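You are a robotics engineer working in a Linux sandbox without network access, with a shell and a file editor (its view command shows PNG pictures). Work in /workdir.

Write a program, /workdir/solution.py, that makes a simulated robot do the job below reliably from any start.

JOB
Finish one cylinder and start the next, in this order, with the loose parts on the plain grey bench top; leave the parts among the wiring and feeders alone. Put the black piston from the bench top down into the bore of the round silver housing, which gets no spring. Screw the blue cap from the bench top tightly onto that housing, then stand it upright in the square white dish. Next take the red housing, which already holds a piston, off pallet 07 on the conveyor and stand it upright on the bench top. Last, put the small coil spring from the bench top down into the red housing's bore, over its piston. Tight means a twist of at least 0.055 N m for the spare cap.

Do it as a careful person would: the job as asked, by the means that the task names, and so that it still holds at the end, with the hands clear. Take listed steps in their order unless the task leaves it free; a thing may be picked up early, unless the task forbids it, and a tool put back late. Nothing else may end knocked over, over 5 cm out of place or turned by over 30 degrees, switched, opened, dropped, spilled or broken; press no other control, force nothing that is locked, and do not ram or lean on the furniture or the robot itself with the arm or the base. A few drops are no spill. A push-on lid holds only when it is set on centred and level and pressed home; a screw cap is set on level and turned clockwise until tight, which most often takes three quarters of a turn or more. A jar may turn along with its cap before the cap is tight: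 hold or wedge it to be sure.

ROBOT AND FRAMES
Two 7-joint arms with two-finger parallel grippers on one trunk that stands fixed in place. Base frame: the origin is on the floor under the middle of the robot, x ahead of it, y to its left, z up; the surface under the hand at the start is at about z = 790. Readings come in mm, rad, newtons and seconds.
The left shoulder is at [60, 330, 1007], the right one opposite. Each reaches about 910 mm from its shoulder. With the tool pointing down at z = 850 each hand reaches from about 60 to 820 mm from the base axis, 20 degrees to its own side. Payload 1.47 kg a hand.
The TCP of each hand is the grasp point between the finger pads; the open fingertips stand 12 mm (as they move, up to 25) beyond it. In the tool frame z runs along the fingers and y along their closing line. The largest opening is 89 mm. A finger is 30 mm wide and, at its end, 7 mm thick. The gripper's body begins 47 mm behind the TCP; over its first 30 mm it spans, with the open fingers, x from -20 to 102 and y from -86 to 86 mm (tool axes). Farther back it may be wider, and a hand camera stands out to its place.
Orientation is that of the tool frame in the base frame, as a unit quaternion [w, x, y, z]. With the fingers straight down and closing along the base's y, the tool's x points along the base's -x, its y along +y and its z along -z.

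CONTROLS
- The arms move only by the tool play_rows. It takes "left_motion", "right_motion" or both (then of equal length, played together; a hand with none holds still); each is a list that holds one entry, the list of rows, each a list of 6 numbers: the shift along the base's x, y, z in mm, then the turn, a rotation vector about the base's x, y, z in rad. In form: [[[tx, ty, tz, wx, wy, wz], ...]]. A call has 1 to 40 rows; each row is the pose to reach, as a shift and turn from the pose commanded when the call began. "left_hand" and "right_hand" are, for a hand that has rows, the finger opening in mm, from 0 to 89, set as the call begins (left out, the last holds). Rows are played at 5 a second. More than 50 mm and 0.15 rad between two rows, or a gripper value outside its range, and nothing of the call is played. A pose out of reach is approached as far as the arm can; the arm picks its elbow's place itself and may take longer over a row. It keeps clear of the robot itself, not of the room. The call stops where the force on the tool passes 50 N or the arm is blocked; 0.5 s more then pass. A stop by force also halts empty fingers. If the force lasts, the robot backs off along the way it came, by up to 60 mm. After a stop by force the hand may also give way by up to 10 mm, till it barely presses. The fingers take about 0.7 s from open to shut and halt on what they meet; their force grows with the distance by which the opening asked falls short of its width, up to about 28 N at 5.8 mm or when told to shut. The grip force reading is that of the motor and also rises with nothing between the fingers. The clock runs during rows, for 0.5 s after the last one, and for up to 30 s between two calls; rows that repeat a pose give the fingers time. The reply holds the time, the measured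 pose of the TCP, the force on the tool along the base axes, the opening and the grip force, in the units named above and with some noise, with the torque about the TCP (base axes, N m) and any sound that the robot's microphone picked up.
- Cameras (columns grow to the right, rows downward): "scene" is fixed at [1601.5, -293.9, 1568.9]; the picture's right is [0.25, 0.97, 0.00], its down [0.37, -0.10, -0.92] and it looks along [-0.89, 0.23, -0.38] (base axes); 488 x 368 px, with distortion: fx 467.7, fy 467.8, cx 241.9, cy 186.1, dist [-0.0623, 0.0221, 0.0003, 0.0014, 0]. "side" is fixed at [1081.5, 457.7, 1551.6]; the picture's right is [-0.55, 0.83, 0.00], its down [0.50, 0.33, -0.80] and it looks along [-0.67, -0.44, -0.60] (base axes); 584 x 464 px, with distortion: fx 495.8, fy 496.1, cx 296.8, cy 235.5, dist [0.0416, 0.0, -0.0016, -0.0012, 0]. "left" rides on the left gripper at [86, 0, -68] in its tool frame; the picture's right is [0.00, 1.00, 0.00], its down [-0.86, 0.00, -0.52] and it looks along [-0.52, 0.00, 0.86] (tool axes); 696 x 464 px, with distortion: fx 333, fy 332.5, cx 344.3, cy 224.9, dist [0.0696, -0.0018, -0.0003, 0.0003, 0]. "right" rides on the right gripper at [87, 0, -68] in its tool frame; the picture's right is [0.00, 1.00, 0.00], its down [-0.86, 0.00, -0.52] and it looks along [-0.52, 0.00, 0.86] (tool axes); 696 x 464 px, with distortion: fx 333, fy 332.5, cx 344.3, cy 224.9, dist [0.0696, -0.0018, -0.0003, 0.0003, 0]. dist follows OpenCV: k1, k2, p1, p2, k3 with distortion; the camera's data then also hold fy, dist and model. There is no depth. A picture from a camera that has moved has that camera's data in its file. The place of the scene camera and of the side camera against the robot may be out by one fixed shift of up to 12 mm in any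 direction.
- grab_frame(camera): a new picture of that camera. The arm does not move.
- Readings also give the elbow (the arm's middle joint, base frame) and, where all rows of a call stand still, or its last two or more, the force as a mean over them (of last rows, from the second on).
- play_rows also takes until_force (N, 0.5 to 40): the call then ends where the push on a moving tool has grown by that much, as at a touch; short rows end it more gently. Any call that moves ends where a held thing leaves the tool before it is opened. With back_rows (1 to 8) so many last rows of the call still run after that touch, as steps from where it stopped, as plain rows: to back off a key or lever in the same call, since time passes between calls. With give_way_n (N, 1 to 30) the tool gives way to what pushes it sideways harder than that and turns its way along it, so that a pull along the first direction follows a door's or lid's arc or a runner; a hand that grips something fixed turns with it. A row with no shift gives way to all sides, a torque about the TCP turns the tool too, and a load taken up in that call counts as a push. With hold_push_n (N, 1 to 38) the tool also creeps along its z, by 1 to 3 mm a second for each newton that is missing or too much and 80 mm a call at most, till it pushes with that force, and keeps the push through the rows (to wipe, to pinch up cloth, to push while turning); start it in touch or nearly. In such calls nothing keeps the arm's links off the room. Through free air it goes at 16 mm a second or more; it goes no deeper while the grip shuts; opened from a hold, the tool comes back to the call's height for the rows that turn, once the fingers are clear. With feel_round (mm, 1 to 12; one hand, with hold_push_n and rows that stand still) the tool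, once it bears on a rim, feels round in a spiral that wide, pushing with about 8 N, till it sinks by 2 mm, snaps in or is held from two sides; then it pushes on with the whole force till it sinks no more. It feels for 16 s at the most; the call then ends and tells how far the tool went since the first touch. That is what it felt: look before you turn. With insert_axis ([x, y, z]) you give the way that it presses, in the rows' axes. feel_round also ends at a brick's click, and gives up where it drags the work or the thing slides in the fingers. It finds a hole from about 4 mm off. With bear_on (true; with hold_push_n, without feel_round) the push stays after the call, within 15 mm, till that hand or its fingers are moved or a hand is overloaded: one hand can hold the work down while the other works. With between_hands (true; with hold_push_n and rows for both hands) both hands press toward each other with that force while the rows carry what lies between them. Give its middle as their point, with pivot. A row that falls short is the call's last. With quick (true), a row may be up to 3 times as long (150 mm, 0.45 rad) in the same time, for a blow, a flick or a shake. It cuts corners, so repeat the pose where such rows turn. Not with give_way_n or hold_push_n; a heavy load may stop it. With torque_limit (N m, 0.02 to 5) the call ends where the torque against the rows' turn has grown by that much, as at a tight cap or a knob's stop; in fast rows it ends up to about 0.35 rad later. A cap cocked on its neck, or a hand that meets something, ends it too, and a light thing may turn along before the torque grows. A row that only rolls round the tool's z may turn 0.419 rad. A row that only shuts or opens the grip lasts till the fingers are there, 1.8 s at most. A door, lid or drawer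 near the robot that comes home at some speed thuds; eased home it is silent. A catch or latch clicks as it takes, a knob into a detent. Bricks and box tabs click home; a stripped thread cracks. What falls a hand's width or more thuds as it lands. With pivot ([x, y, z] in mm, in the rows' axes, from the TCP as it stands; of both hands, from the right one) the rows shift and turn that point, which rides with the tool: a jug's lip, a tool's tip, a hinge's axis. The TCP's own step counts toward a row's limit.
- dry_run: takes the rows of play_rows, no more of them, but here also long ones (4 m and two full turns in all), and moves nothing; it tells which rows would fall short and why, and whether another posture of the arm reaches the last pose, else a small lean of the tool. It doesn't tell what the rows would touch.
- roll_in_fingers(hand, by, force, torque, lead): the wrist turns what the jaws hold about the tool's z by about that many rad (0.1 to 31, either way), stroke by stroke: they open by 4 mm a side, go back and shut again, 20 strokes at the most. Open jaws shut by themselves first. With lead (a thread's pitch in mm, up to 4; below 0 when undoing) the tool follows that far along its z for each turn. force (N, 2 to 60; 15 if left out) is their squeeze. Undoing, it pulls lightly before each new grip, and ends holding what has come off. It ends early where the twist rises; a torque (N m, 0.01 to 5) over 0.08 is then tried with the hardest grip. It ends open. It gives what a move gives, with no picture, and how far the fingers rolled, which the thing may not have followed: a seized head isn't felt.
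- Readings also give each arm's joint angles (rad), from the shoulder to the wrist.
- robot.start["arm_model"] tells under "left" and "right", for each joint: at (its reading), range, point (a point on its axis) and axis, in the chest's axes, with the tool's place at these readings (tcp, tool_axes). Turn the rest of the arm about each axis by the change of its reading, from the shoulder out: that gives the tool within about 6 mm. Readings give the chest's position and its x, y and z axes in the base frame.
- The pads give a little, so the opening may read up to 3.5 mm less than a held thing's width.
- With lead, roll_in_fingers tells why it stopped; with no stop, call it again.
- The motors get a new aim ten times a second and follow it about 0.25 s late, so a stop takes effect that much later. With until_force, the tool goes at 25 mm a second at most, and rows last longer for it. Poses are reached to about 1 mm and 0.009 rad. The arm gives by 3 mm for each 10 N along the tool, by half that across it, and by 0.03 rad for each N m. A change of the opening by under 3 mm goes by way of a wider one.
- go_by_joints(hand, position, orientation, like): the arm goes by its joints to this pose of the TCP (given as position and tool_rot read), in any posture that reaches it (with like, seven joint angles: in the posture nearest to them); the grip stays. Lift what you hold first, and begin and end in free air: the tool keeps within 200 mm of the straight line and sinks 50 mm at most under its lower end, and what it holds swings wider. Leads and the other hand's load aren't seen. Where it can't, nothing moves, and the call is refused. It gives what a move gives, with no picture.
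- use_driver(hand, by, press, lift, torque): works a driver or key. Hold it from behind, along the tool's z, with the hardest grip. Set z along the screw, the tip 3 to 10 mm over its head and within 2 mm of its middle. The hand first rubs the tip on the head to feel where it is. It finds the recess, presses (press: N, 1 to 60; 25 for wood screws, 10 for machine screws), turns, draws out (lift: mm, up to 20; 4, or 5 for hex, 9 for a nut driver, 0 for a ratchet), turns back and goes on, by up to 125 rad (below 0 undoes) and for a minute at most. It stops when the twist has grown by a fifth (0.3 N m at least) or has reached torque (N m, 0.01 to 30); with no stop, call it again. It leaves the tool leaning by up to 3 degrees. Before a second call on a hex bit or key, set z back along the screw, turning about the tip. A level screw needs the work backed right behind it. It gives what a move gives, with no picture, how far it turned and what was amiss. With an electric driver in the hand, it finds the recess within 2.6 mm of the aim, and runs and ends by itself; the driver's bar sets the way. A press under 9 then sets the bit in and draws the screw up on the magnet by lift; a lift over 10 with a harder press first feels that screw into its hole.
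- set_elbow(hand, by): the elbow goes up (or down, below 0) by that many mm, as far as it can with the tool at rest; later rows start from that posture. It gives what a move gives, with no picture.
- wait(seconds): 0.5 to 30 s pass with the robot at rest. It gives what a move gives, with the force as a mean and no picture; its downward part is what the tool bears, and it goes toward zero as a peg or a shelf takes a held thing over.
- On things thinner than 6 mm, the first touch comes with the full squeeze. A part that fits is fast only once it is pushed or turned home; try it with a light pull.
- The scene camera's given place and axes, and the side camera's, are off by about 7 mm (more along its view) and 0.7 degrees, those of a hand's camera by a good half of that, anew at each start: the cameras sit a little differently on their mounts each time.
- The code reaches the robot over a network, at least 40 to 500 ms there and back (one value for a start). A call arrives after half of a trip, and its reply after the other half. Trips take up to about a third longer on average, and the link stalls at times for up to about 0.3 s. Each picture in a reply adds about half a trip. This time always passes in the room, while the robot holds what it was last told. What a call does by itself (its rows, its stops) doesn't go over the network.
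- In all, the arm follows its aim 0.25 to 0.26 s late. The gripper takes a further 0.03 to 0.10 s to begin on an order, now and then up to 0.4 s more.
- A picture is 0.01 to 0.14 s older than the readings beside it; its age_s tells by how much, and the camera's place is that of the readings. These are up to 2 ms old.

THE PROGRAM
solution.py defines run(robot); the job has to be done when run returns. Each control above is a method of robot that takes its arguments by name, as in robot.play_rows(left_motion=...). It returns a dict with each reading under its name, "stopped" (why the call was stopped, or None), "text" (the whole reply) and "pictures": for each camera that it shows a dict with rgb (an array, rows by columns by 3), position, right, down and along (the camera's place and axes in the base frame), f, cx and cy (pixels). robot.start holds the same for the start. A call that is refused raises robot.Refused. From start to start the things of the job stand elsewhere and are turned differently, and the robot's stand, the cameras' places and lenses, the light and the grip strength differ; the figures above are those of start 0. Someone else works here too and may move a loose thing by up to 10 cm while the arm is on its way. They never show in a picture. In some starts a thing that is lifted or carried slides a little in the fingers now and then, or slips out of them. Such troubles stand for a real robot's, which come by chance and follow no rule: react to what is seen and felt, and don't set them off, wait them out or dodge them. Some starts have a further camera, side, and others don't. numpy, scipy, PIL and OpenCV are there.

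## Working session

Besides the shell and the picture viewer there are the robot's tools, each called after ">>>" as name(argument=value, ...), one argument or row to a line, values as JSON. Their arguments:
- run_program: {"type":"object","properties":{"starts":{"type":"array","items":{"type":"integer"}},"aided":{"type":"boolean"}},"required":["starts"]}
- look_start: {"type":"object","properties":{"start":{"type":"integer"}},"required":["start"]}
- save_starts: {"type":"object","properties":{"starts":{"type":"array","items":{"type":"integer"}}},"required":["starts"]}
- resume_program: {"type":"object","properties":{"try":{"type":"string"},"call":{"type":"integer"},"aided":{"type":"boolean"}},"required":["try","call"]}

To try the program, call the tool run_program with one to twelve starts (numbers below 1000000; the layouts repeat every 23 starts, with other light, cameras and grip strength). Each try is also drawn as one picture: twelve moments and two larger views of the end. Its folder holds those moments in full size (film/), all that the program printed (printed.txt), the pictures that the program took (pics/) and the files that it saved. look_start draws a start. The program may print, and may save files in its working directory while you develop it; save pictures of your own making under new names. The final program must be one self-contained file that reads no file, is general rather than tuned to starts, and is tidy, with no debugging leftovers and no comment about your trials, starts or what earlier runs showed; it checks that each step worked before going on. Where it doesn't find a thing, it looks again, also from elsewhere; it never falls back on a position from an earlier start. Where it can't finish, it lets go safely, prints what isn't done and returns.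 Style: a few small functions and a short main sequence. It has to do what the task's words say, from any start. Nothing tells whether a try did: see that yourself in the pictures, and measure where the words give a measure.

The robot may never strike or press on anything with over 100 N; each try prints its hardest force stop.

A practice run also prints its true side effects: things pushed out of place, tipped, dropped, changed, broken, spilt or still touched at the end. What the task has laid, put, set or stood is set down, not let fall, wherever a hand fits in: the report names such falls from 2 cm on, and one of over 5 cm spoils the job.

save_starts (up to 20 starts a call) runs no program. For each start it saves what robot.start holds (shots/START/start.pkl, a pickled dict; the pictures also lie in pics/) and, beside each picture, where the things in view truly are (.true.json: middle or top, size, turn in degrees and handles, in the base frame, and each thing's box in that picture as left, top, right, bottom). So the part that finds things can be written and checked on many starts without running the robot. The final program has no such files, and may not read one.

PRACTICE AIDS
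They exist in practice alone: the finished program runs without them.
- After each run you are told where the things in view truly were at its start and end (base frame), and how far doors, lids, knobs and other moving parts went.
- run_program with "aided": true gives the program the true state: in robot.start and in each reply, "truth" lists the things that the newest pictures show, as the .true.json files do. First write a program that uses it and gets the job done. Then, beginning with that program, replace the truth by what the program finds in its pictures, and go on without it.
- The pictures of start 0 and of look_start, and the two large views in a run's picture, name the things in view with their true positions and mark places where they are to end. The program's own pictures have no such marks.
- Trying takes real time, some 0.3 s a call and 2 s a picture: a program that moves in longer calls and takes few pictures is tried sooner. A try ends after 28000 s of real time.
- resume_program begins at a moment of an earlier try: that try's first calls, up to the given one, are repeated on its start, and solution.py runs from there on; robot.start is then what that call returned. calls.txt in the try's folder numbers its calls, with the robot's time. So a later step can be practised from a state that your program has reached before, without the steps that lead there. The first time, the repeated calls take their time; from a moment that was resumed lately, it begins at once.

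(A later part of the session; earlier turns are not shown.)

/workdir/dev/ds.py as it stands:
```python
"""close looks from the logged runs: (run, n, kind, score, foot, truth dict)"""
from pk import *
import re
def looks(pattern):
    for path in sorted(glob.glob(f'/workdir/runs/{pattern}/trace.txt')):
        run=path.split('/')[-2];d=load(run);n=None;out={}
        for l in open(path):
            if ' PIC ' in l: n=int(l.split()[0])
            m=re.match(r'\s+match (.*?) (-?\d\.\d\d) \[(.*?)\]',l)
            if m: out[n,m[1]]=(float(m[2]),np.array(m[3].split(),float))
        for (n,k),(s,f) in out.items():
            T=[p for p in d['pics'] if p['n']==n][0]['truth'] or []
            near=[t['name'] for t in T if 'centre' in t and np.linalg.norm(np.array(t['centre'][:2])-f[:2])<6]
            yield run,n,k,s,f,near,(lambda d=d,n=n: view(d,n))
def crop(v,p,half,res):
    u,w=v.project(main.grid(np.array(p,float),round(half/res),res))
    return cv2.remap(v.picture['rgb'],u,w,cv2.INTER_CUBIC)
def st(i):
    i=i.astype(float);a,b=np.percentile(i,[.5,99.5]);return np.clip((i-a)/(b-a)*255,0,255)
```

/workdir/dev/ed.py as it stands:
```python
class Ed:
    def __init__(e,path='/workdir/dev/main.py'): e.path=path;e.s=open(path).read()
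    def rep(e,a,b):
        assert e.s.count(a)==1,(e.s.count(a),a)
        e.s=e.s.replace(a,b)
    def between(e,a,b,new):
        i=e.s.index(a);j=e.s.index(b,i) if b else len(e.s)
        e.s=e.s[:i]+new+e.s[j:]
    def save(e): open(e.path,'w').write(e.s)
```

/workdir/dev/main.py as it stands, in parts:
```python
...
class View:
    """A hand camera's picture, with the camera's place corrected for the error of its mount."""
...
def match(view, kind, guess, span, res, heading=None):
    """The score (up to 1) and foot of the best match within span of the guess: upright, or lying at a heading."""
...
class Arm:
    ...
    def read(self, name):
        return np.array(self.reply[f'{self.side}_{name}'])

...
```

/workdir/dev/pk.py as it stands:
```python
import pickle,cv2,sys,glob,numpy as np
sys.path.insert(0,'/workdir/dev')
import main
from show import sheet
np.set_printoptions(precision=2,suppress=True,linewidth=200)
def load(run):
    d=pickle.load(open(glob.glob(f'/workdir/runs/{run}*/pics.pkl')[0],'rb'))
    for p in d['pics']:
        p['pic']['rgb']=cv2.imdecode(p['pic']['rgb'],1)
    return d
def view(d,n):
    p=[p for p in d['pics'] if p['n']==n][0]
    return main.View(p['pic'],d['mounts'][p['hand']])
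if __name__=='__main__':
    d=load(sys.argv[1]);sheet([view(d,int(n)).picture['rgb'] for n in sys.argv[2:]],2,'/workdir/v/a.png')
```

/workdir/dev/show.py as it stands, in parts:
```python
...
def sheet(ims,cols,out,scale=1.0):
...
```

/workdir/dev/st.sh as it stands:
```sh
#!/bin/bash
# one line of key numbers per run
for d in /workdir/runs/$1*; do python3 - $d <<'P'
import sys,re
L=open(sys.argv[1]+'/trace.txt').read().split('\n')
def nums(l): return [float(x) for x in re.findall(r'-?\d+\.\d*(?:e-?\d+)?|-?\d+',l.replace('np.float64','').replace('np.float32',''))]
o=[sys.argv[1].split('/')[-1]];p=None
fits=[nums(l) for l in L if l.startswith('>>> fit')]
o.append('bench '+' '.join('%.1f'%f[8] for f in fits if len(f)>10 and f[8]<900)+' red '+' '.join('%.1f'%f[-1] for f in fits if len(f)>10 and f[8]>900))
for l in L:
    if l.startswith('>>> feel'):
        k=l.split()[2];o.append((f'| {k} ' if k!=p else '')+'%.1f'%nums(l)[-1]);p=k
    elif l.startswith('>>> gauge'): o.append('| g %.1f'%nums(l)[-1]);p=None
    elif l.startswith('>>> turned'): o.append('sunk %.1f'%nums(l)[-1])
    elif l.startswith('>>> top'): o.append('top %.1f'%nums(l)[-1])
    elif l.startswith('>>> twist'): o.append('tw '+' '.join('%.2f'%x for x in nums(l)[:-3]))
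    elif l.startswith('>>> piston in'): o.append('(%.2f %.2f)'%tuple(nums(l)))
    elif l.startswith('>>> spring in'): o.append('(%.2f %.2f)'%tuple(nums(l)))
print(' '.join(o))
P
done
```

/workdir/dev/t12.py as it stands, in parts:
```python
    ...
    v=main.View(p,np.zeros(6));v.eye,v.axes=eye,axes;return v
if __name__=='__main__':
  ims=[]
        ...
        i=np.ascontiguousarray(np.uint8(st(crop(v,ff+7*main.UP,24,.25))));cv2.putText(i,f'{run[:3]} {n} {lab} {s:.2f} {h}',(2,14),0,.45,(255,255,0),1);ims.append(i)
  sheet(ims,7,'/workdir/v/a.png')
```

>>> run_program(
  starts=[100,101,102,103,104,105,106,107,108,109,110,111],
  aided=true,
)

```text
start 100: the program ran to its end; ended at 473 s after 269 calls; force stops 0; side effects: none; picture: runs/033_start100/film.png
truly, at the start (base frame, mm): large piston middle [249.0, 62.0, 802.0], turned -63.0 degrees; housing silver top [297.0, -184.0, 793.0], turned 68.0 degrees; large-bore housing middle [297.0, -184.0, 802.0], turned -10.0 degrees; weighing dish top [564.0, -354.0, 793.0], turned -103.0 degrees; large-bore housing middle [742.0, 313.0, 973.0], turned -100.0 degrees; assembly bench top top [430.0, -450.0, 790.0], turned -90.0 degrees; coil spring middle [302.0, -131.0, 798.0], turned 94.0 degrees; housing red top [742.0, 313.0, 964.0], turned -90.0 degrees; small piston middle [460.0, -247.0, 802.0], turned -90.0 degrees
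truly, at the end (base frame, mm): large piston middle [564.0, -355.0, 808.0], turned -123.0 degrees; housing silver top [565.0, -355.0, 796.0], turned -13.0 degrees; large-bore housing middle [565.0, -355.0, 805.0], turned -91.0 degrees; weighing dish top [564.0, -354.0, 793.0], turned -103.0 degrees; large-bore housing middle [408.0, -15.0, 802.0], turned 173.0 degrees; assembly bench top top [430.0, -450.0, 790.0], turned -90.0 degrees; coil spring middle [408.0, -15.0, 805.0], turned 114.0 degrees; housing red top [408.0, -15.0, 793.0], turned -177.0 degrees; small piston middle [460.0, -247.0, 802.0], turned -90.0 degrees; spare cap middle [565.0, -355.0, 818.0], turned -157.0 degrees
truly, parts that move: gauge plunger slides from 0 (shut) to 55 (open) mm: -0 at the start, -0 to -0 on the way, -0 at the end; spring slide slides from 0 (shut) to 80 (open) mm: 0 at the start, 0 to 0 on the way, 0 at the end; conveyor clamp knob turns from 0 (shut) to 180 (open) degrees: 0 at the start, 0 to 0 on the way, 0 at the end; clamp link slides from -5 (shut) to 5 (open) mm: 0 at the start, 0 to 0 on the way, 0 at the end; plate clamp knob turns from 0 (shut) to 180 (open) degrees: 0 at the start, 0 to 0 on the way, 0 at the end; near limit switch slides from 0 (shut) to 4 (open) mm: -0 at the start, -0 to -0 on the way, -0 at the end
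fill_dish: the dish cannot be found

start 101: the program ran to its end; ended at 346 s after 219 calls; force stops 0; side effects: none; picture: runs/033_start101/film.png
truly, at the start (base frame, mm): large piston middle [330.0, -188.0, 802.0], turned 145.0 degrees; housing silver top [551.0, 74.0, 793.0], turned -90.0 degrees; large-bore housing middle [551.0, 74.0, 802.0], turned -168.0 degrees; weighing dish top [358.0, -93.0, 793.0], turned -105.0 degrees; large-bore housing middle [792.0, 413.0, 973.0], turned -100.0 degrees; assembly bench top top [480.0, -350.0, 790.0], turned -90.0 degrees; coil spring middle [603.0, 24.0, 798.0], turned 8.0 degrees; housing red top [792.0, 413.0, 964.0], turned -90.0 degrees; weighing dish middle [358.0, -93.0, 795.0], turned -105.0 degrees; small piston middle [510.0, -187.0, 802.0], turned -90.0 degrees; spare cap middle [450.0, 30.0, 794.0], turned -90.0 degrees
truly, at the end (base frame, mm): large piston middle [359.0, -92.0, 808.0], turned -51.0 degrees; housing silver top [359.0, -92.0, 796.0], turned 32.0 degrees; large-bore housing middle [359.0, -92.0, 805.0], turned -46.0 degrees; weighing dish top [358.0, -93.0, 793.0], turned -105.0 degrees; large-bore housing middle [477.0, -9.0, 802.0], turned 165.0 degrees; assembly bench top top [480.0, -350.0, 790.0], turned -90.0 degrees; coil spring middle [478.0, -9.0, 805.0], turned -14.0 degrees; housing red top [477.0, -9.0, 793.0], turned 175.0 degrees; near limit switch middle [650.0, 448.0, 939.0], slid to -0.0 (shut 0.0, open 4.0)
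truly, parts that move: near limit switch slides from 0 (shut) to 4 (open) mm: -0 at the start, -0 to -0 on the way, -0 at the end; gauge plunger slides from 0 (shut) to 55 (open) mm: -0 at the start, -0 to -0 on the way, -0 at the end; conveyor clamp knob turns from 0 (shut) to 180 (open) degrees: 0 at the start, 0 to 0 on the way, 0 at the end; clamp link slides from -5 (shut) to 5 (open) mm: 0 at the start, 0 to 0 on the way, 0 at the end; plate clamp knob turns from 0 (shut) to 180 (open) degrees: 0 at the start, 0 to 0 on the way, 0 at the end; spring slide slides from 0 (shut) to 80 (open) mm: 0 at the start, 0 to 0 on the way, 0 at the end

start 102: the program ran to its end; ended at 363 s after 195 calls; force stops 0; side effects: none; picture: runs/033_start102/film.png
truly, at the start (base frame, mm): large piston middle [384.0, 154.0, 802.0], turned 65.0 degrees; housing silver top [448.0, 42.0, 793.0], turned -169.0 degrees; large-bore housing middle [448.0, 42.0, 802.0], turned 113.0 degrees; weighing dish top [566.0, 81.0, 793.0], turned 10.0 degrees; large-bore housing middle [742.0, 363.0, 973.0], turned -100.0 degrees; assembly bench top top [430.0, -400.0, 790.0], turned -90.0 degrees; coil spring middle [454.0, 188.0, 798.0], turned -41.0 degrees; housing red top [742.0, 363.0, 964.0], turned -90.0 degrees
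truly, at the end (base frame, mm): large piston middle [566.0, 80.0, 808.0], turned -105.0 degrees; housing silver top [566.0, 80.0, 796.0], turned 55.0 degrees; large-bore housing middle [566.0, 80.0, 805.0], turned -23.0 degrees; weighing dish top [566.0, 81.0, 793.0], turned 10.0 degrees; large-bore housing middle [370.0, -14.0, 802.0], turned 169.0 degrees; assembly bench top top [430.0, -400.0, 790.0], turned -90.0 degrees; coil spring middle [370.0, -13.0, 805.0], turned -64.0 degrees; housing red top [370.0, -14.0, 793.0], turned 179.0 degrees
truly, parts that move: gauge plunger slides from 0 (shut) to 55 (open) mm: -0 at the start, -0 to -0 on the way, -0 at the end; spring slide slides from 0 (shut) to 80 (open) mm: 0 at the start, 0 to 0 on the way, 0 at the end; clamp link slides from -5 (shut) to 5 (open) mm: 0 at the start, 0 to 0 on the way, 0 at the end; conveyor clamp knob turns from 0 (shut) to 180 (open) degrees: 0 at the start, 0 to 0 on the way, 0 at the end; plate clamp knob turns from 0 (shut) to 180 (open) degrees: 0 at the start, 0 to 0 on the way, 0 at the end; near limit switch slides from 0 (shut) to 4 (open) mm: -0 at the start, -0 to -0 on the way, -0 at the end

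start 103: the program ran to its end; ended at 347 s after 214 calls; force stops 0; side effects: none; picture: runs/033_start103/film.png
truly, at the start (base frame, mm): large piston middle [248.0, 246.0, 802.0], turned 140.0 degrees; housing silver top [572.0, -51.0, 793.0], turned 155.0 degrees; large-bore housing middle [572.0, -51.0, 802.0], turned 77.0 degrees; weighing dish top [480.0, 212.0, 793.0], turned -65.0 degrees; large-bore housing middle [742.0, 413.0, 973.0], turned -100.0 degrees; assembly bench top top [430.0, -350.0, 790.0], turned -90.0 degrees; coil spring middle [274.0, -20.0, 798.0], turned 60.0 degrees; housing red top [742.0, 413.0, 964.0], turned -90.0 degrees; small piston middle [408.0, -70.0, 802.0], turned -90.0 degrees; spare cap middle [400.0, 30.0, 794.0], turned -90.0 degrees; weighing dish middle [480.0, 212.0, 795.0], turned -65.0 degrees
truly, at the end (base frame, mm): large piston middle [478.0, 212.0, 808.0], turned -11.0 degrees; housing silver top [478.0, 212.0, 796.0], turned 117.0 degrees; large-bore housing middle [478.0, 212.0, 805.0], turned 39.0 degrees; weighing dish top [480.0, 212.0, 793.0], turned -65.0 degrees; large-bore housing middle [482.0, -15.0, 802.0], turned 165.0 degrees; assembly bench top top [430.0, -350.0, 790.0], turned -90.0 degrees; coil spring middle [482.0, -14.0, 805.0], turned 83.0 degrees; housing red top [482.0, -15.0, 793.0], turned 175.0 degrees; spare cap middle [478.0, 212.0, 818.0], turned 124.0 degrees; weighing dish middle [480.0, 212.0, 795.0], turned -65.0 degrees
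truly, parts that move: gauge plunger slides from 0 (shut) to 55 (open) mm: -0 at the start, -0 to -0 on the way, -0 at the end; spring slide slides from 0 (shut) to 80 (open) mm: 0 at the start, 0 to 0 on the way, 0 at the end; conveyor clamp knob turns from 0 (shut) to 180 (open) degrees: 0 at the start, 0 to 0 on the way, 0 at the end; clamp link slides from -5 (shut) to 5 (open) mm: 0 at the start, 0 to 0 on the way, 0 at the end; plate clamp knob turns from 0 (shut) to 180 (open) degrees: 0 at the start, 0 to 0 on the way, 0 at the end; near limit switch slides from 0 (shut) to 4 (open) mm: -0 at the start, -0 to -0 on the way, -0 at the end

start 104: the program ran to its end; ended at 321 s after 198 calls; force stops 0; side effects: none; picture: runs/033_start104/film.png
truly, at the start (base frame, mm): large piston middle [263.0, 165.0, 802.0], turned 44.0 degrees; housing silver top [373.0, 167.0, 793.0], turned 84.0 degrees; large-bore housing middle [373.0, 167.0, 802.0], turned 6.0 degrees; weighing dish top [341.0, -146.0, 793.0], turned 159.0 degrees; large-bore housing middle [692.0, 363.0, 973.0], turned -100.0 degrees; assembly bench top top [380.0, -400.0, 790.0], turned -90.0 degrees; coil spring middle [264.0, 26.0, 798.0], turned -83.0 degrees; housing red top [692.0, 363.0, 964.0], turned -90.0 degrees; spare cap middle [350.0, -20.0, 794.0], turned -90.0 degrees; weighing dish middle [341.0, -146.0, 795.0], turned 159.0 degrees; small piston middle [410.0, -232.0, 802.0], turned -90.0 degrees
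truly, at the end (base frame, mm): large piston middle [342.0, -145.0, 808.0], turned 148.0 degrees; housing silver top [342.0, -145.0, 796.0], turned -157.0 degrees; large-bore housing middle [342.0, -145.0, 805.0], turned 125.0 degrees; weighing dish top [341.0, -146.0, 793.0], turned 159.0 degrees; large-bore housing middle [374.0, -10.0, 802.0], turned 169.0 degrees; assembly bench top top [380.0, -400.0, 790.0], turned -90.0 degrees; coil spring middle [373.0, -12.0, 805.0], turned -98.0 degrees; housing red top [374.0, -10.0, 793.0], turned 179.0 degrees; small piston middle [410.0, -232.0, 802.0], turned -90.0 degrees; spare cap middle [342.0, -145.0, 818.0], turned -36.0 degrees; weighing dish middle [341.0, -146.0, 795.0], turned 159.0 degrees
truly, parts that move: gauge plunger slides from 0 (shut) to 55 (open) mm: -0 at the start, -0 to -0 on the way, -0 at the end; spring slide slides from 0 (shut) to 80 (open) mm: 0 at the start, 0 to 0 on the way, 0 at the end; conveyor clamp knob turns from 0 (shut) to 180 (open) degrees: 0 at the start, 0 to 0 on the way, 0 at the end; clamp link slides from -5 (shut) to 5 (open) mm: 0 at the start, 0 to 0 on the way, 0 at the end; plate clamp knob turns from 0 (shut) to 180 (open) degrees: 0 at the start, 0 to 0 on the way, 0 at the end; near limit switch slides from 0 (shut) to 4 (open) mm: -0 at the start, -0 to -0 on the way, -0 at the end

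start 105: the program ran to its end; ended at 382 s after 224 calls; force stops 0; side effects: none; picture: runs/033_start105/film.png
truly, at the start (base frame, mm): large piston middle [256.0, -63.0, 802.0], turned 168.0 degrees; housing silver top [261.0, 186.0, 793.0], turned -5.0 degrees; large-bore housing middle [261.0, 186.0, 802.0], turned -83.0 degrees; weighing dish top [472.0, 125.0, 793.0], turned 77.0 degrees; large-bore housing middle [742.0, 413.0, 973.0], turned -100.0 degrees; assembly bench top top [430.0, -350.0, 790.0], turned -90.0 degrees; coil spring middle [291.0, 9.0, 798.0], turned -90.0 degrees; housing red top [742.0, 413.0, 964.0], turned -90.0 degrees; small piston middle [413.0, -70.0, 802.0], turned -90.0 degrees; spare cap middle [400.0, 30.0, 794.0], turned -90.0 degrees; near limit switch middle [600.0, 448.0, 939.0], slid to -0.0 (shut 0.0, open 4.0); weighing dish middle [472.0, 125.0, 795.0], turned 77.0 degrees
truly, at the end (base frame, mm): large piston middle [472.0, 127.0, 808.0], turned -70.0 degrees; housing silver top [472.0, 126.0, 796.0], turned 177.0 degrees; large-bore housing middle [472.0, 126.0, 805.0], turned 99.0 degrees; weighing dish top [472.0, 125.0, 793.0], turned 77.0 degrees; large-bore housing middle [488.0, -18.0, 802.0], turned 165.0 degrees; assembly bench top top [430.0, -350.0, 790.0], turned -90.0 degrees; coil spring middle [487.0, -18.0, 805.0], turned -108.0 degrees; housing red top [488.0, -18.0, 793.0], turned 175.0 degrees; near limit switch middle [600.0, 448.0, 939.0], slid to -0.0 (shut 0.0, open 4.0)
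truly, parts that move: near limit switch slides from 0 (shut) to 4 (open) mm: -0 at the start, -0 to -0 on the way, -0 at the end; gauge plunger slides from 0 (shut) to 55 (open) mm: -0 at the start, -0 to -0 on the way, -0 at the end; spring slide slides from 0 (shut) to 80 (open) mm: 0 at the start, 0 to 0 on the way, 0 at the end; conveyor clamp knob turns from 0 (shut) to 180 (open) degrees: 0 at the start, 0 to 0 on the way, 0 at the end; clamp link slides from -5 (shut) to 5 (open) mm: 0 at the start, 0 to 0 on the way, 0 at the end; plate clamp knob turns from 0 (shut) to 180 (open) degrees: 0 at the start, 0 to 0 on the way, 0 at the end
fetch_red_housing: the left arm did not get through: fell short

start 106: the program ran to its end; ended at 357 s after 207 calls; force stops 0; side effects: none; picture: runs/033_start106/film.png
truly, at the start (base frame, mm): large piston middle [447.0, -91.0, 802.0], turned -69.0 degrees; housing silver top [383.0, 182.0, 793.0], turned 96.0 degrees; large-bore housing middle [383.0, 182.0, 802.0], turned 18.0 degrees; weighing dish top [370.0, -300.0, 793.0], turned 111.0 degrees; large-bore housing middle [742.0, 313.0, 973.0], turned -100.0 degrees; assembly bench top top [430.0, -450.0, 790.0], turned -90.0 degrees; coil spring middle [473.0, 151.0, 798.0], turned 137.0 degrees; housing red top [742.0, 313.0, 964.0], turned -90.0 degrees
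truly, at the end (base frame, mm): large piston middle [370.0, -300.0, 808.0], turned 140.0 degrees; housing silver top [370.0, -301.0, 796.0], turned -150.0 degrees; large-bore housing middle [370.0, -301.0, 805.0], turned 132.0 degrees; weighing dish top [370.0, -300.0, 793.0], turned 111.0 degrees; large-bore housing middle [410.0, -11.0, 802.0], turned 173.0 degrees; assembly bench top top [430.0, -450.0, 790.0], turned -90.0 degrees; coil spring middle [410.0, -11.0, 805.0], turned 165.0 degrees; housing red top [410.0, -11.0, 793.0], turned -177.0 degrees; spare cap middle [370.0, -301.0, 818.0], turned 49.0 degrees; weighing dish middle [370.0, -300.0, 795.0], turned 111.0 degrees; small piston middle [460.0, -244.0, 802.0], turned -90.0 degrees
truly, parts that move: gauge plunger slides from 0 (shut) to 55 (open) mm: -0 at the start, -0 to -0 on the way, -0 at the end; spring slide slides from 0 (shut) to 80 (open) mm: 0 at the start, 0 to 0 on the way, 0 at the end; conveyor clamp knob turns from 0 (shut) to 180 (open) degrees: 0 at the start, 0 to 0 on the way, 0 at the end; clamp link slides from -5 (shut) to 5 (open) mm: 0 at the start, 0 to 0 on the way, 0 at the end; plate clamp knob turns from 0 (shut) to 180 (open) degrees: 0 at the start, 0 to 0 on the way, 0 at the end; near limit switch slides from 0 (shut) to 4 (open) mm: -0 at the start, -0 to -0 on the way, -0 at the end

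start 107: the program ran to its end; ended at 378 s after 216 calls; force stops 0; side effects: none; picture: runs/033_start107/film.png
truly, at the start (base frame, mm): large piston middle [564.0, -21.0, 802.0], turned -35.0 degrees; housing silver top [329.0, -72.0, 793.0], turned -161.0 degrees; large-bore housing middle [329.0, -72.0, 802.0], turned 121.0 degrees; weighing dish top [472.0, -138.0, 793.0], turned 90.0 degrees; large-bore housing middle [742.0, 313.0, 973.0], turned -100.0 degrees; assembly bench top top [430.0, -450.0, 790.0], turned -90.0 degrees; coil spring middle [592.0, 39.0, 798.0], turned 84.0 degrees; housing red top [742.0, 313.0, 964.0], turned -90.0 degrees; near limit switch middle [600.0, 348.0, 939.0], slid to -0.0 (shut 0.0, open 4.0); spare cap middle [400.0, -70.0, 794.0], turned -90.0 degrees; small piston middle [460.0, -212.0, 802.0], turned -90.0 degrees; weighing dish middle [472.0, -138.0, 795.0], turned 90.0 degrees
truly, at the end (base frame, mm): large piston middle [473.0, -136.0, 808.0], turned -127.0 degrees; housing silver top [473.0, -137.0, 796.0], turned 105.0 degrees; large-bore housing middle [473.0, -137.0, 805.0], turned 27.0 degrees; weighing dish top [472.0, -138.0, 793.0], turned 90.0 degrees; large-bore housing middle [401.0, -14.0, 802.0], turned 173.0 degrees; assembly bench top top [430.0, -450.0, 790.0], turned -90.0 degrees; coil spring middle [402.0, -14.0, 805.0], turned 125.0 degrees; housing red top [401.0, -14.0, 793.0], turned -177.0 degrees; near limit switch middle [600.0, 348.0, 939.0], slid to -0.0 (shut 0.0, open 4.0); small piston middle [460.0, -212.0, 802.0], turned -90.0 degrees
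truly, parts that move: near limit switch slides from 0 (shut) to 4 (open) mm: -0 at the start, -0 to -0 on the way, -0 at the end; gauge plunger slides from 0 (shut) to 55 (open) mm: -0 at the start, -0 to -0 on the way, -0 at the end; spring slide slides from 0 (shut) to 80 (open) mm: 0 at the start, 0 to 0 on the way, 0 at the end; conveyor clamp knob turns from 0 (shut) to 180 (open) degrees: 0 at the start, 0 to 0 on the way, 0 at the end; clamp link slides from -5 (shut) to 5 (open) mm: 0 at the start, 0 to 0 on the way, 0 at the end; plate clamp knob turns from 0 (shut) to 180 (open) degrees: 0 at the start, 0 to 0 on the way, 0 at the end

start 108: the program ran to its end; ended at 457 s after 301 calls; force stops 0; side effects: none; picture: runs/033_start108/film.png
truly, at the start (base frame, mm): large piston middle [470.0, 3.0, 802.0], turned -113.0 degrees; housing silver top [259.0, 90.0, 793.0], turned -76.0 degrees; large-bore housing middle [259.0, 90.0, 802.0], turned -154.0 degrees; weighing dish top [523.0, -165.0, 793.0], turned 81.0 degrees; large-bore housing middle [742.0, 413.0, 973.0], turned -100.0 degrees; assembly bench top top [430.0, -350.0, 790.0], turned -90.0 degrees; coil spring middle [416.0, 188.0, 798.0], turned 14.0 degrees; housing red top [742.0, 413.0, 964.0], turned -90.0 degrees
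truly, at the end (base frame, mm): large piston middle [523.0, -165.0, 808.0], turned 39.0 degrees; housing silver top [523.0, -164.0, 796.0], turned 44.0 degrees; large-bore housing middle [523.0, -164.0, 805.0], turned -34.0 degrees; weighing dish top [523.0, -165.0, 793.0], turned 81.0 degrees; large-bore housing middle [371.0, -14.0, 802.0], turned 166.0 degrees; assembly bench top top [430.0, -350.0, 790.0], turned -90.0 degrees; coil spring middle [370.0, -13.0, 805.0], turned 59.0 degrees; housing red top [371.0, -14.0, 793.0], turned 176.0 degrees
truly, parts that move: gauge plunger slides from 0 (shut) to 55 (open) mm: -0 at the start, -0 to -0 on the way, -0 at the end; spring slide slides from 0 (shut) to 80 (open) mm: 0 at the start, 0 to 0 on the way, 0 at the end; conveyor clamp knob turns from 0 (shut) to 180 (open) degrees: 0 at the start, 0 to 0 on the way, 0 at the end; clamp link slides from -5 (shut) to 5 (open) mm: 0 at the start, 0 to 0 on the way, 0 at the end; plate clamp knob turns from 0 (shut) to 180 (open) degrees: 0 at the start, 0 to 0 on the way, 0 at the end; near limit switch slides from 0 (shut) to 4 (open) mm: -0 at the start, -0 to -0 on the way, -0 at the end
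insert_spring: the spring slipped out of the fingers
insert_spring: the spring slipped out of the fingers
insert_spring: the spring had fallen over

start 109: the program ran to its end; ended at 451 s after 245 calls; force stops 0; side effects: none; picture: runs/033_start109/film.png
truly, at the start (base frame, mm): large piston middle [346.0, 47.0, 802.0], turned 142.0 degrees; housing silver top [489.0, 218.0, 793.0], turned 122.0 degrees; large-bore housing middle [489.0, 218.0, 802.0], turned 44.0 degrees; weighing dish top [385.0, -136.0, 793.0], turned -110.0 degrees; large-bore housing middle [742.0, 413.0, 973.0], turned -100.0 degrees; assembly bench top top [430.0, -350.0, 790.0], turned -90.0 degrees; coil spring middle [615.0, 203.0, 798.0], turned 153.0 degrees; housing red top [742.0, 413.0, 964.0], turned -90.0 degrees; weighing dish middle [385.0, -136.0, 795.0], turned -110.0 degrees; spare cap middle [400.0, 30.0, 794.0], turned -90.0 degrees
truly, at the end (base frame, mm): large piston middle [385.0, -137.0, 808.0], turned 102.0 degrees; housing silver top [385.0, -136.0, 796.0], turned -7.0 degrees; large-bore housing middle [385.0, -136.0, 805.0], turned -85.0 degrees; weighing dish top [385.0, -136.0, 793.0], turned -110.0 degrees; large-bore housing middle [416.0, -5.0, 802.0], turned 166.0 degrees; assembly bench top top [430.0, -350.0, 790.0], turned -90.0 degrees; coil spring middle [416.0, -5.0, 805.0], turned 55.0 degrees; housing red top [416.0, -5.0, 793.0], turned 176.0 degrees; spare cap middle [385.0, -136.0, 818.0], turned 167.0 degrees
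truly, parts that move: gauge plunger slides from 0 (shut) to 55 (open) mm: -0 at the start, -0 to -0 on the way, -0 at the end; spring slide slides from 0 (shut) to 80 (open) mm: 0 at the start, 0 to 0 on the way, 0 at the end; conveyor clamp knob turns from 0 (shut) to 180 (open) degrees: 0 at the start, 0 to 0 on the way, 0 at the end; clamp link slides from -5 (shut) to 5 (open) mm: 0 at the start, 0 to 0 on the way, 0 at the end; plate clamp knob turns from 0 (shut) to 180 (open) degrees: 0 at the start, 0 to 0 on the way, 0 at the end; near limit switch slides from 0 (shut) to 4 (open) mm: -0 at the start, -0 to -0 on the way, -0 at the end
insert_spring: the spring slipped out of the fingers

start 110: the program ran to its end; ended at 401 s after 196 calls; force stops 0; side effects: none; picture: runs/033_start110/film.png
truly, at the start (base frame, mm): large piston middle [499.0, -48.0, 802.0], turned 9.0 degrees; housing silver top [384.0, -199.0, 793.0], turned 127.0 degrees; large-bore housing middle [384.0, -199.0, 802.0], turned 49.0 degrees; weighing dish top [595.0, 96.0, 793.0], turned 126.0 degrees; large-bore housing middle [792.0, 363.0, 973.0], turned -100.0 degrees; assembly bench top top [480.0, -400.0, 790.0], turned -90.0 degrees; coil spring middle [522.0, 1.0, 798.0], turned -118.0 degrees; housing red top [792.0, 363.0, 964.0], turned -90.0 degrees; spare cap middle [450.0, -20.0, 794.0], turned -90.0 degrees
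truly, at the end (base frame, mm): large piston middle [595.0, 96.0, 808.0], turned 128.0 degrees; housing silver top [595.0, 96.0, 796.0], turned -78.0 degrees; large-bore housing middle [595.0, 96.0, 805.0], turned -156.0 degrees; weighing dish top [595.0, 96.0, 793.0], turned 126.0 degrees; large-bore housing middle [418.0, -19.0, 802.0], turned 169.0 degrees; assembly bench top top [480.0, -400.0, 790.0], turned -90.0 degrees; coil spring middle [418.0, -19.0, 805.0], turned -79.0 degrees; housing red top [418.0, -19.0, 793.0], turned 179.0 degrees
truly, parts that move: gauge plunger slides from 0 (shut) to 55 (open) mm: -0 at the start, -0 to -0 on the way, -0 at the end; conveyor clamp knob turns from 0 (shut) to 180 (open) degrees: 0 at the start, 0 to 0 on the way, 0 at the end; clamp link slides from -5 (shut) to 5 (open) mm: 0 at the start, 0 to 0 on the way, 0 at the end; plate clamp knob turns from 0 (shut) to 180 (open) degrees: 0 at the start, 0 to 0 on the way, 0 at the end; near limit switch slides from 0 (shut) to 4 (open) mm: -0 at the start, -0 to -0 on the way, -0 at the end

start 111: the program ran to its end; ended at 361 s after 210 calls; force stops 0; side effects: none; picture: runs/033_start111/film.png
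truly, at the start (base frame, mm): large piston middle [388.0, 176.0, 802.0], turned 52.0 degrees; housing silver top [470.0, 234.0, 793.0], turned -93.0 degrees; large-bore housing middle [470.0, 234.0, 802.0], turned -171.0 degrees; weighing dish top [548.0, 6.0, 793.0], turned -165.0 degrees; large-bore housing middle [742.0, 363.0, 973.0], turned -100.0 degrees; assembly bench top top [430.0, -400.0, 790.0], turned -90.0 degrees; coil spring middle [544.0, 114.0, 798.0], turned 175.0 degrees; housing red top [742.0, 363.0, 964.0], turned -90.0 degrees; near limit switch middle [600.0, 398.0, 939.0], slid to -0.0 (shut 0.0, open 4.0); small piston middle [460.0, -58.0, 802.0], turned -90.0 degrees; spare cap middle [400.0, -20.0, 794.0], turned -90.0 degrees
truly, at the end (base frame, mm): large piston middle [548.0, 6.0, 808.0], turned 96.0 degrees; housing silver top [548.0, 6.0, 796.0], turned -23.0 degrees; large-bore housing middle [548.0, 6.0, 805.0], turned -101.0 degrees; weighing dish top [548.0, 6.0, 793.0], turned -165.0 degrees; large-bore housing middle [383.0, -9.0, 802.0], turned 169.0 degrees; assembly bench top top [430.0, -400.0, 790.0], turned -90.0 degrees; coil spring middle [383.0, -8.0, 805.0], turned 152.0 degrees; housing red top [383.0, -9.0, 793.0], turned 179.0 degrees; near limit switch middle [600.0, 398.0, 939.0], slid to -0.0 (shut 0.0, open 4.0)
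truly, parts that move: near limit switch slides from 0 (shut) to 4 (open) mm: -0 at the start, -0 to -0 on the way, -0 at the end; spring slide slides from 0 (shut) to 80 (open) mm: 0 at the start, 0 to 0 on the way, 0 at the end; gauge plunger slides from 0 (shut) to 55 (open) mm: -0 at the start, -0 to -0 on the way, -0 at the end; conveyor clamp knob turns from 0 (shut) to 180 (open) degrees: 0 at the start, 0 to 0 on the way, 0 at the end; clamp link slides from -5 (shut) to 5 (open) mm: 0 at the start, 0 to 0 on the way, 0 at the end; plate clamp knob turns from 0 (shut) to 180 (open) degrees: 0 at the start, 0 to 0 on the way, 0 at the end
```

```bash
cd /workdir; dev/st.sh 033 | cut -c11-220; echo; grep -E "identify dish|PIC.*dish|>>> fill" runs/033_start100/trace.txt | cut -c1-130; echo; grep -B7 -A4 ">>> fetch" runs/033_start105/trace.txt | sed 's/ F \[.*Tz [-0-9.]*//' | cut -c1-150
```

```text
00 bench 789.0 790.0 789.8 790.3 red 1.0 1.1 (0.62 0.97) | piston -1.3 -1.1 -12.8 (0.16 0.94) | g 0.0 | cap -0.6 -0.9 -0.5 -3.6 sunk 3.8 top 0.0 tw 0.06 0.10 0.09 (0.92 0.57) | spring -0.3 -0.4 -9.3 (0.82 -0.21
01 bench 788.9 790.0 789.2 790.0 red 1.0 1.1 (0.47 0.93) | piston -1.2 -13.5 (0.14 0.96) | g 0.1 | cap -1.4 -3.3 sunk 3.9 top 0.3 tw 0.06 0.14 0.11 (0.91 0.88) | spring -9.8 (0.71 0.05)
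02 bench 788.5 789.9 788.8 790.1 red 1.1 1.2 (0.45 0.95) | piston -13.2 (0.18 0.94) | g -0.0 | cap -3.4 sunk 4.1 top 0.3 tw 0.10 0.23 0.18 (0.91 0.66) | spring -9.2 (0.89 -0.15)
03 bench 787.7 790.0 789.5 790.2 red 1.1 1.4 (0.39 0.96) | piston -13.1 (0.16 0.95) | g -0.2 | cap -0.1 -0.4 -3.2 sunk 3.9 top 0.2 tw 0.13 0.10 0.21 (0.93 0.60) | spring -9.8 (0.85 0.08)
04 bench 788.3 790.0 788.9 790.1 red 1.0 1.0 (0.55 0.95) | piston -13.4 (0.17 0.94) | g 0.2 | cap -3.5 sunk 4.4 top 0.2 tw 0.16 0.11 0.14 (0.92 0.67) | spring -9.6 (0.78 -0.09)
05 bench 789.5 790.0 788.2 790.0 red 1.0 1.1 (0.62 0.92) | piston -12.6 (0.16 0.95) | g 0.0 | cap -0.1 -2.3 sunk 4.0 top 0.4 tw 0.10 0.12 0.10 (0.91 0.53) | spring -9.3 (0.84 -0.29)
06 bench 788.9 789.8 789.2 790.0 red 1.1 1.2 (0.58 0.96) | piston -13.5 (0.18 0.96) | g 0.0 | cap -3.3 sunk 4.0 top 0.4 tw 0.09 0.10 0.10 (0.90 0.70) | spring -10.9 (0.80 -0.28)
07 bench 788.4 789.9 788.8 790.1 red 1.1 1.1 (0.58 0.96) | piston -13.6 (0.18 0.96) | g 0.2 | cap -3.5 sunk 4.2 top 0.1 tw 0.08 0.10 0.15 (0.91 0.65) | spring -8.5 (0.79 -0.12)
08 bench 789.1 790.0 788.8 790.0 red 1.0 1.0 (0.61 0.95) | piston -1.1 -13.3 (0.14 0.92) | g -0.2 | cap -3.1 sunk 3.7 top 0.3 tw 0.10 0.16 0.11 (0.92 0.56) (0.93 0.59) (0.93 0.61) (0.93 0.58) | spring -9.3 (0.8
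09 bench 788.6 789.9 788.5 790.0 red 1.1 1.2 (0.33 0.98) | piston -1.4 -13.6 (0.15 0.96) | g 0.1 | cap -3.2 sunk 4.0 top 0.2 tw 0.10 0.16 0.14 (0.91 0.68) (0.91 0.63) | spring -9.3 (0.82 -0.08)
10 bench 788.7 789.9 788.7 790.0 red 1.0 1.0 (0.66 0.95) | piston -13.3 (0.19 0.92) | g 0.1 | cap -3.5 sunk 4.2 top 0.2 tw 0.10 0.07 0.10 0.15 (0.91 0.64) | spring -9.7 (0.88 -0.35)
11 bench 787.9 789.9 788.7 790.2 red 1.0 1.0 (0.44 0.97) | piston -1.5 -1.3 -14.1 (0.15 0.93) | g -0.1 | cap -3.3 sunk 3.7 top 0.1 tw 0.08 0.08 0.05 0.20 0.14 (0.91 0.55) | spring -10.1 (0.82 -0.04)

3 PIC 0 right large piston:[249  62 802]t0 housing:[ 297 -184  802]t0 weighing dish:[ 564 -354  795]t0 red:[742 313 973]t0 coil sp
>>> identify dish 0.59 [ 565.25 -354.55    0.  ] None
>>> identify dish 0.53 [ 564.67 -355.02    0.  ] None
>>> identify dish 0.54 [ 564.89 -354.41    0.  ] None
>>> fill_dish: the dish cannot be found
>>> identify dish 0.55 [ 565.   -354.78    0.  ] None
>>> identify dish 0.55 [ 564.8  -354.22    0.  ] None
>>> identify dish 0.62 [ 564.78 -354.58    0.  ] None

>>> identify dish 0.75 [471.81 125.38   0.  ] None
   match dish 0.99 [471.81 125.38 790.02] err [-0.19  0.38]
153 258.6 l [477.1 157.6 979.7] g 88.7 q7 -1.222 [ 1.2 -0.1 -0.7  2.1 -0.1  1.1]   
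154 260.3 l [ 421.2  105.1 1145.4] g 88.7 q7 -1.021 [ 1.3 -0.2 -0.6  1.7 -0.1  1.6] {'left_hand': 89.0}  
155 262.4 l [ 519.9  174.2 1143.3] g 88.7 q7 -1.943 [ 1.2 -0.1 -0.7  1.6 -0.3  1.4]   
156 PIC 33 left 
157 264.2 l [ 481.2  331.3 1141. ] g 88.7 q7 -2.491 [ 1.2 -0.7 -0.8  2.  -0.6  1.4]   
>>> fetch_red_housing: the left arm did not get through: fell short
158 266.1 l [ 418.5  103.5 1150.8] g 88.7 q7 -2.114 [ 1.3 -0.4 -0.5  1.9 -0.4  1.5] {'left_hand': 89.0}  
159 267.7 l [ 519.9  171.1 1153.1] g 88.7 q7 -1.958 [ 1.2 -0.1 -0.7  1.6 -0.3  1.5]   
160 PIC 34 left 
161 270.3 l [ 479.8  332.8 1152.1] g 88.7 q7 -2.527 [ 1.1 -0.6 -0.8  1.9 -0.6  1.5]   
```

```bash
cd /workdir/dev; python - <<'E'
from ds import *
ims=[]
for run,n,k,s,f,near,v in looks('033*'):
    if k=='dish' and (run.endswith('100') or len(ims)%1==0 and (run,) not in [x[0] for x in ims]):
        V=v();s,ff=main.match(V,'dish',f,20,.8)
        i=np.ascontiguousarray(crop(V,ff+10*main.UP,70,.6));cv2.putText(i,f'{run[-3:]} {n} {s:.2f}',(2,14),0,.5,(255,255,0),1);ims.append(((run,),i))
sheet([i for _,i in ims],6,'/workdir/v/a.png')
E
```

```text
(no output)
```

View /workdir/v/a.png

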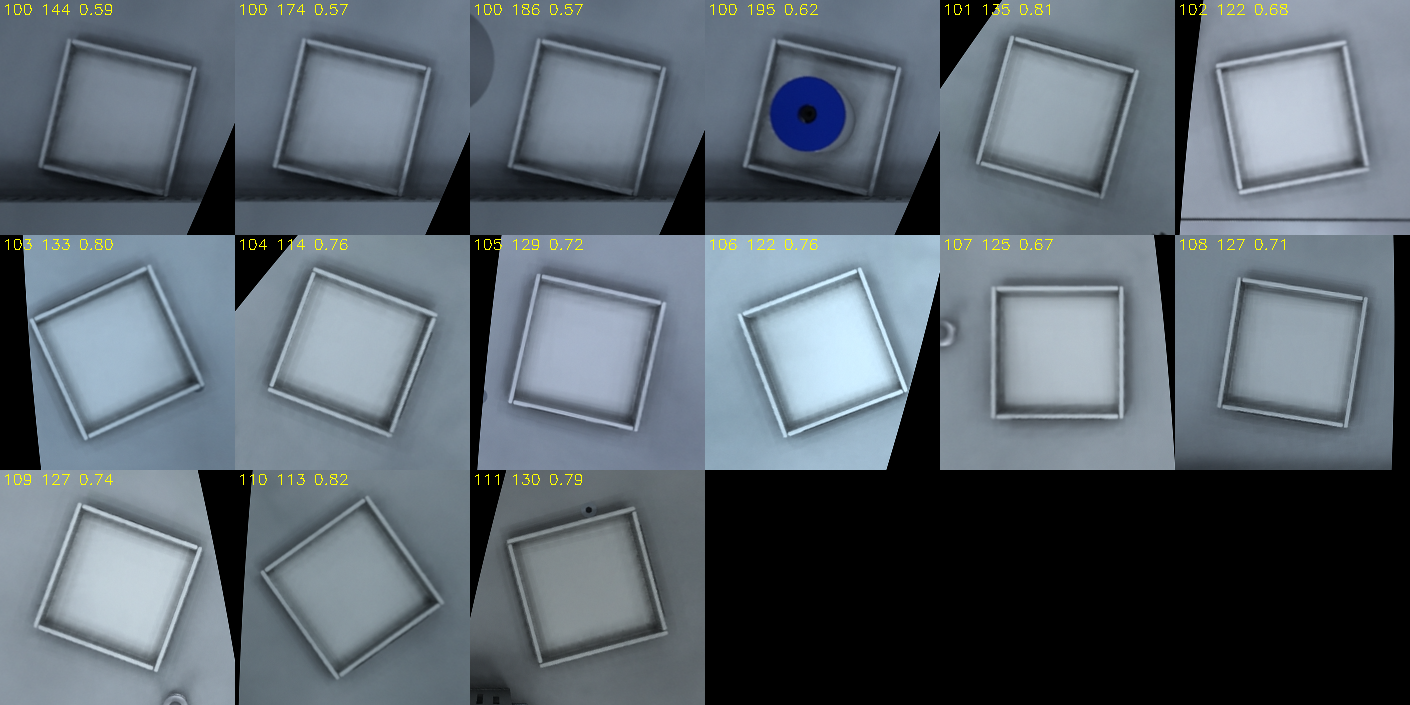

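```bash
cd /workdir/dev; cat > t14.py <<'E'
from ds import *
import multiprocessing as mp
cv2.setNumThreads(1)
T=[];F=[];seen=set()
for pat in ('026*','033*'):
  for run,n,k,s,f,near,v in looks(pat):
    if k=='dish' and (run.endswith('100') or run not in seen):
        seen.add(run);V=v();T.append((V,f))
        if len(T)%3==0: F+=[(V,f+d) for d in ([60,0,0],[0,-60,0],[-45,45,0])]
    elif k in('housing',) and (run,k) not in seen and len(seen)%2: seen.add((run,k));F.append((v(),f))
def trial(layers):
    main.LOOKS['dish']=('grey',.5,layers)
    t=sorted(main.match(V,'dish',f,4,.8)[0] for V,f in T)
    fl=max(main.match(V,'dish',f,20,.8)[0] for V,f in F)
    return layers,np.round([t[0],t[1],t[4],np.median(t),fl],2)
C=[[(1, 40, 10, 10), (-1, 37, 10, 10), (.7, 36, 3, 3)],
 [(1, 40, 10, 10), (-1, 37, 10, 10), (0, 33, 3, 3)],
 [(1, 40, 10, 10), (-.5, 37, 10, 10), (0, 33, 3, 3)],
 [(1, 40, 10, 10), (-.5, 37, 10, 10), (-.2, 36, 3, 3)],
 [(1, 40, 10, 10), (-.5, 37.5, 10, 10), (-.2, 36, 3, 3)],
 [(1, 40, 10, 10), (-.3, 37, 10, 10)],
 [(1, 40.5, 10, 10), (-.5, 37.5, 10, 10), (0, 36, 3, 3)],
 [(1, 39.5, 10, 10), (-.5, 36.5, 10, 10), (0, 36, 3, 3)]]
print(len(T),len(F))
with mp.Pool(2) as P:
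    for r in P.imap(trial,C): print(*r)
E
time python t14.py
```

```text
22 39
[(1, 40, 10, 10), (-1, 37, 10, 10), (0.7, 36, 3, 3)] [0.57 0.57 0.67 0.75 0.22]
[(1, 40, 10, 10), (-1, 37, 10, 10), (0, 33, 3, 3)] [0.74 0.74 0.78 0.84 0.19]
[(1, 40, 10, 10), (-0.5, 37, 10, 10), (0, 33, 3, 3)] [0.79 0.8  0.83 0.88 0.22]
[(1, 40, 10, 10), (-0.5, 37, 10, 10), (-0.2, 36, 3, 3)] [0.79 0.79 0.83 0.91 0.23]
[(1, 40, 10, 10), (-0.5, 37.5, 10, 10), (-0.2, 36, 3, 3)] [0.68 0.68 0.77 0.85 0.24]
[(1, 40, 10, 10), (-0.3, 37, 10, 10)] [0.82 0.82 0.85 0.89 0.25]
[(1, 40.5, 10, 10), (-0.5, 37.5, 10, 10), (0, 36, 3, 3)] [0.56 0.57 0.67 0.76 0.22]
[(1, 39.5, 10, 10), (-0.5, 36.5, 10, 10), (0, 36, 3, 3)] [0.78 0.78 0.79 0.81 0.2 ]
real	3m57.400s
user	7m29.545s
sys	0m4.665s
```

```bash
cd /workdir/dev; cat > e1.py <<'E'
from ed import Ed
e=Ed()
e.rep("('grey', .55, [(1, 40, 10, 10), (-1, 37, 10, 10), (.7, 36, 3, 3)])","('grey', .5, [(1, 40, 10, 10), (-.3, 37, 10, 10)])")
e.rep("'red housing': ('red', .6,","'red housing': ('red', .5,")
e.rep('''        if stopped and 'left the tool' in stopped:      # also said of a thing that the fingers only rested on
''','''        if stopped == 'fell short' or 'left the tool' in str(stopped):      # also said of a thing that was only touched
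''')
e.save()
E
python e1.py; cat > sc.sh <<'E'
#!/bin/bash
# accepted / rejected identify scores
cat /workdir/runs/$1*/trace.txt | python3 -c "
import sys,re,collections
L=sys.stdin.read().split('\n');R=collections.defaultdict(list)
for i,l in enumerate(L):
    m=re.match(r'>>> identify (.*?) (-?\d[\.\d]*) \[',l)
    if m: R[m[1],L[i+1].startswith('   match')].append(float(m[2]))
for k in sorted(R): v=sorted(R[k]);print(k,len(v),v[:6] if k[1] else v[-10:])
"
E
chmod +x sc.sh; ./sc.sh 033; for d in ../runs/033*; do echo -n "$(grep -c 'identify spring' $d/trace.txt) "; done
```

```text
('cap', True) 12 [0.98, 0.98, 0.98, 0.98, 0.98, 0.98]
('cylinder', True) 53 [0.86, 0.86, 0.87, 0.88, 0.9, 0.9]
('dish', False) 2 [0.53, 0.54]
('dish', True) 37 [0.55, 0.55, 0.59, 0.62, 0.65, 0.66]
('housing', False) 1 [0.03]
('housing', True) 48 [0.73, 0.73, 0.73, 0.74, 0.74, 0.74]
('piston', True) 24 [0.94, 0.94, 0.94, 0.94, 0.94, 0.95]
('red housing', True) 52 [0.62, 0.65, 0.67, 0.7, 0.72, 0.72]
('spring', False) 27 [0.6, 0.6, 0.63, 0.63, 0.64, 0.65, 0.65, 0.67, 0.7, 0.7]
('spring', True) 30 [0.72, 0.75, 0.76, 0.77, 0.78, 0.79]
3 2 2 2 4 4 4 5 13 11 5 2 
```

```bash
cd /workdir/dev; cat > t15.py <<'E'
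from ds import *
out=[]
for path in sorted(glob.glob('/workdir/runs/02[4-9]*/trace.txt')+glob.glob('/workdir/runs/03*/trace.txt')):
    run=path.split('/')[-2];n=None;items=[]
    for l in open(path):
        if ' PIC ' in l: n=int(l.split()[0])
        m=re.match(r'>>> identify spring (-?\d\.\d+) \[(.*?)\] ?(None)?$',l.strip())
        if m and float(m[1])>.5: items.append((n,float(m[1]),np.array(m[2].split(),float)))
    if not items: continue
    d=load(run)
    for n,s,f in items:
        T=[p for p in d['pics'] if p['n']==n][0]['truth'] or []
        f[2]=d['bench']
        near=[t['name'] for t in T if 'centre' in t and np.linalg.norm(np.array(t['centre'][:2])-f[:2])<8]
        v=view(d,n);out.append((run,n,near[0] if near else '?',f,v.picture,v.eye,v.axes))
pickle.dump(out,open('/workdir/v/springs.pkl','wb'))
E
python t15.py; cat > t16.py <<'E'
from ds import *
D=pickle.load(open('/workdir/v/springs.pkl','rb'))
def V(p,eye,axes):
    v=main.View(p,np.zeros(6));v.eye,v.axes=eye,axes;return v
if __name__=='__main__':
  R={};ims={}
  for run,n,lab,f,p,eye,axes in D:
    v=V(p,eye,axes);s,f=main.match(v,'spring',f,2,.3);r=main.match(v,'rod',f-3*main.UP,3,.25)[0]
    R.setdefault(lab,[]).append((round(s,2),round(r,2)))
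    i=np.ascontiguousarray(np.uint8(st(crop(v,f+8*main.UP,16,.2))));cv2.putText(i,f'{run[-3:]} {s:.2f} {r:.2f}',(2,14),0,.45,(255,255,0),1);ims.setdefault(lab,[]).append((s,r,i))
  for k,v in R.items(): a=np.array(v);print(k,len(a),'coil',np.sort(a[:,0])[[0,min(1,len(a)-1),len(a)//2,-1]],'rod',np.sort(a[:,1])[[0,min(1,len(a)-1),len(a)//2,-1]])
  sp=sorted(ims['coil spring'],key=lambda x:x[0]);pi=sorted(ims['small piston'],key=lambda x:-x[0])
  sheet([x[2] for x in sp[:4]+sorted(sp,key=lambda x:-x[1])[:4]+pi[:4]+sorted(pi,key=lambda x:x[1])[:4]],8,'/workdir/v/a.png')
E
python t16.py
```

```text
small piston 46 coil [0.23 0.33 0.61 0.7 ] rod [0.38 0.44 0.66 0.75]
coil spring 68 coil [0.72 0.74 0.82 0.88] rod [0.   0.   0.17 0.33]
large-bore housing 2 coil [0.67 0.68 0.68 0.68] rod [0.44 0.45 0.45 0.45]
spare cap 1 coil [0.52 0.52 0.52 0.52] rod [0.13 0.13 0.13 0.13]
```

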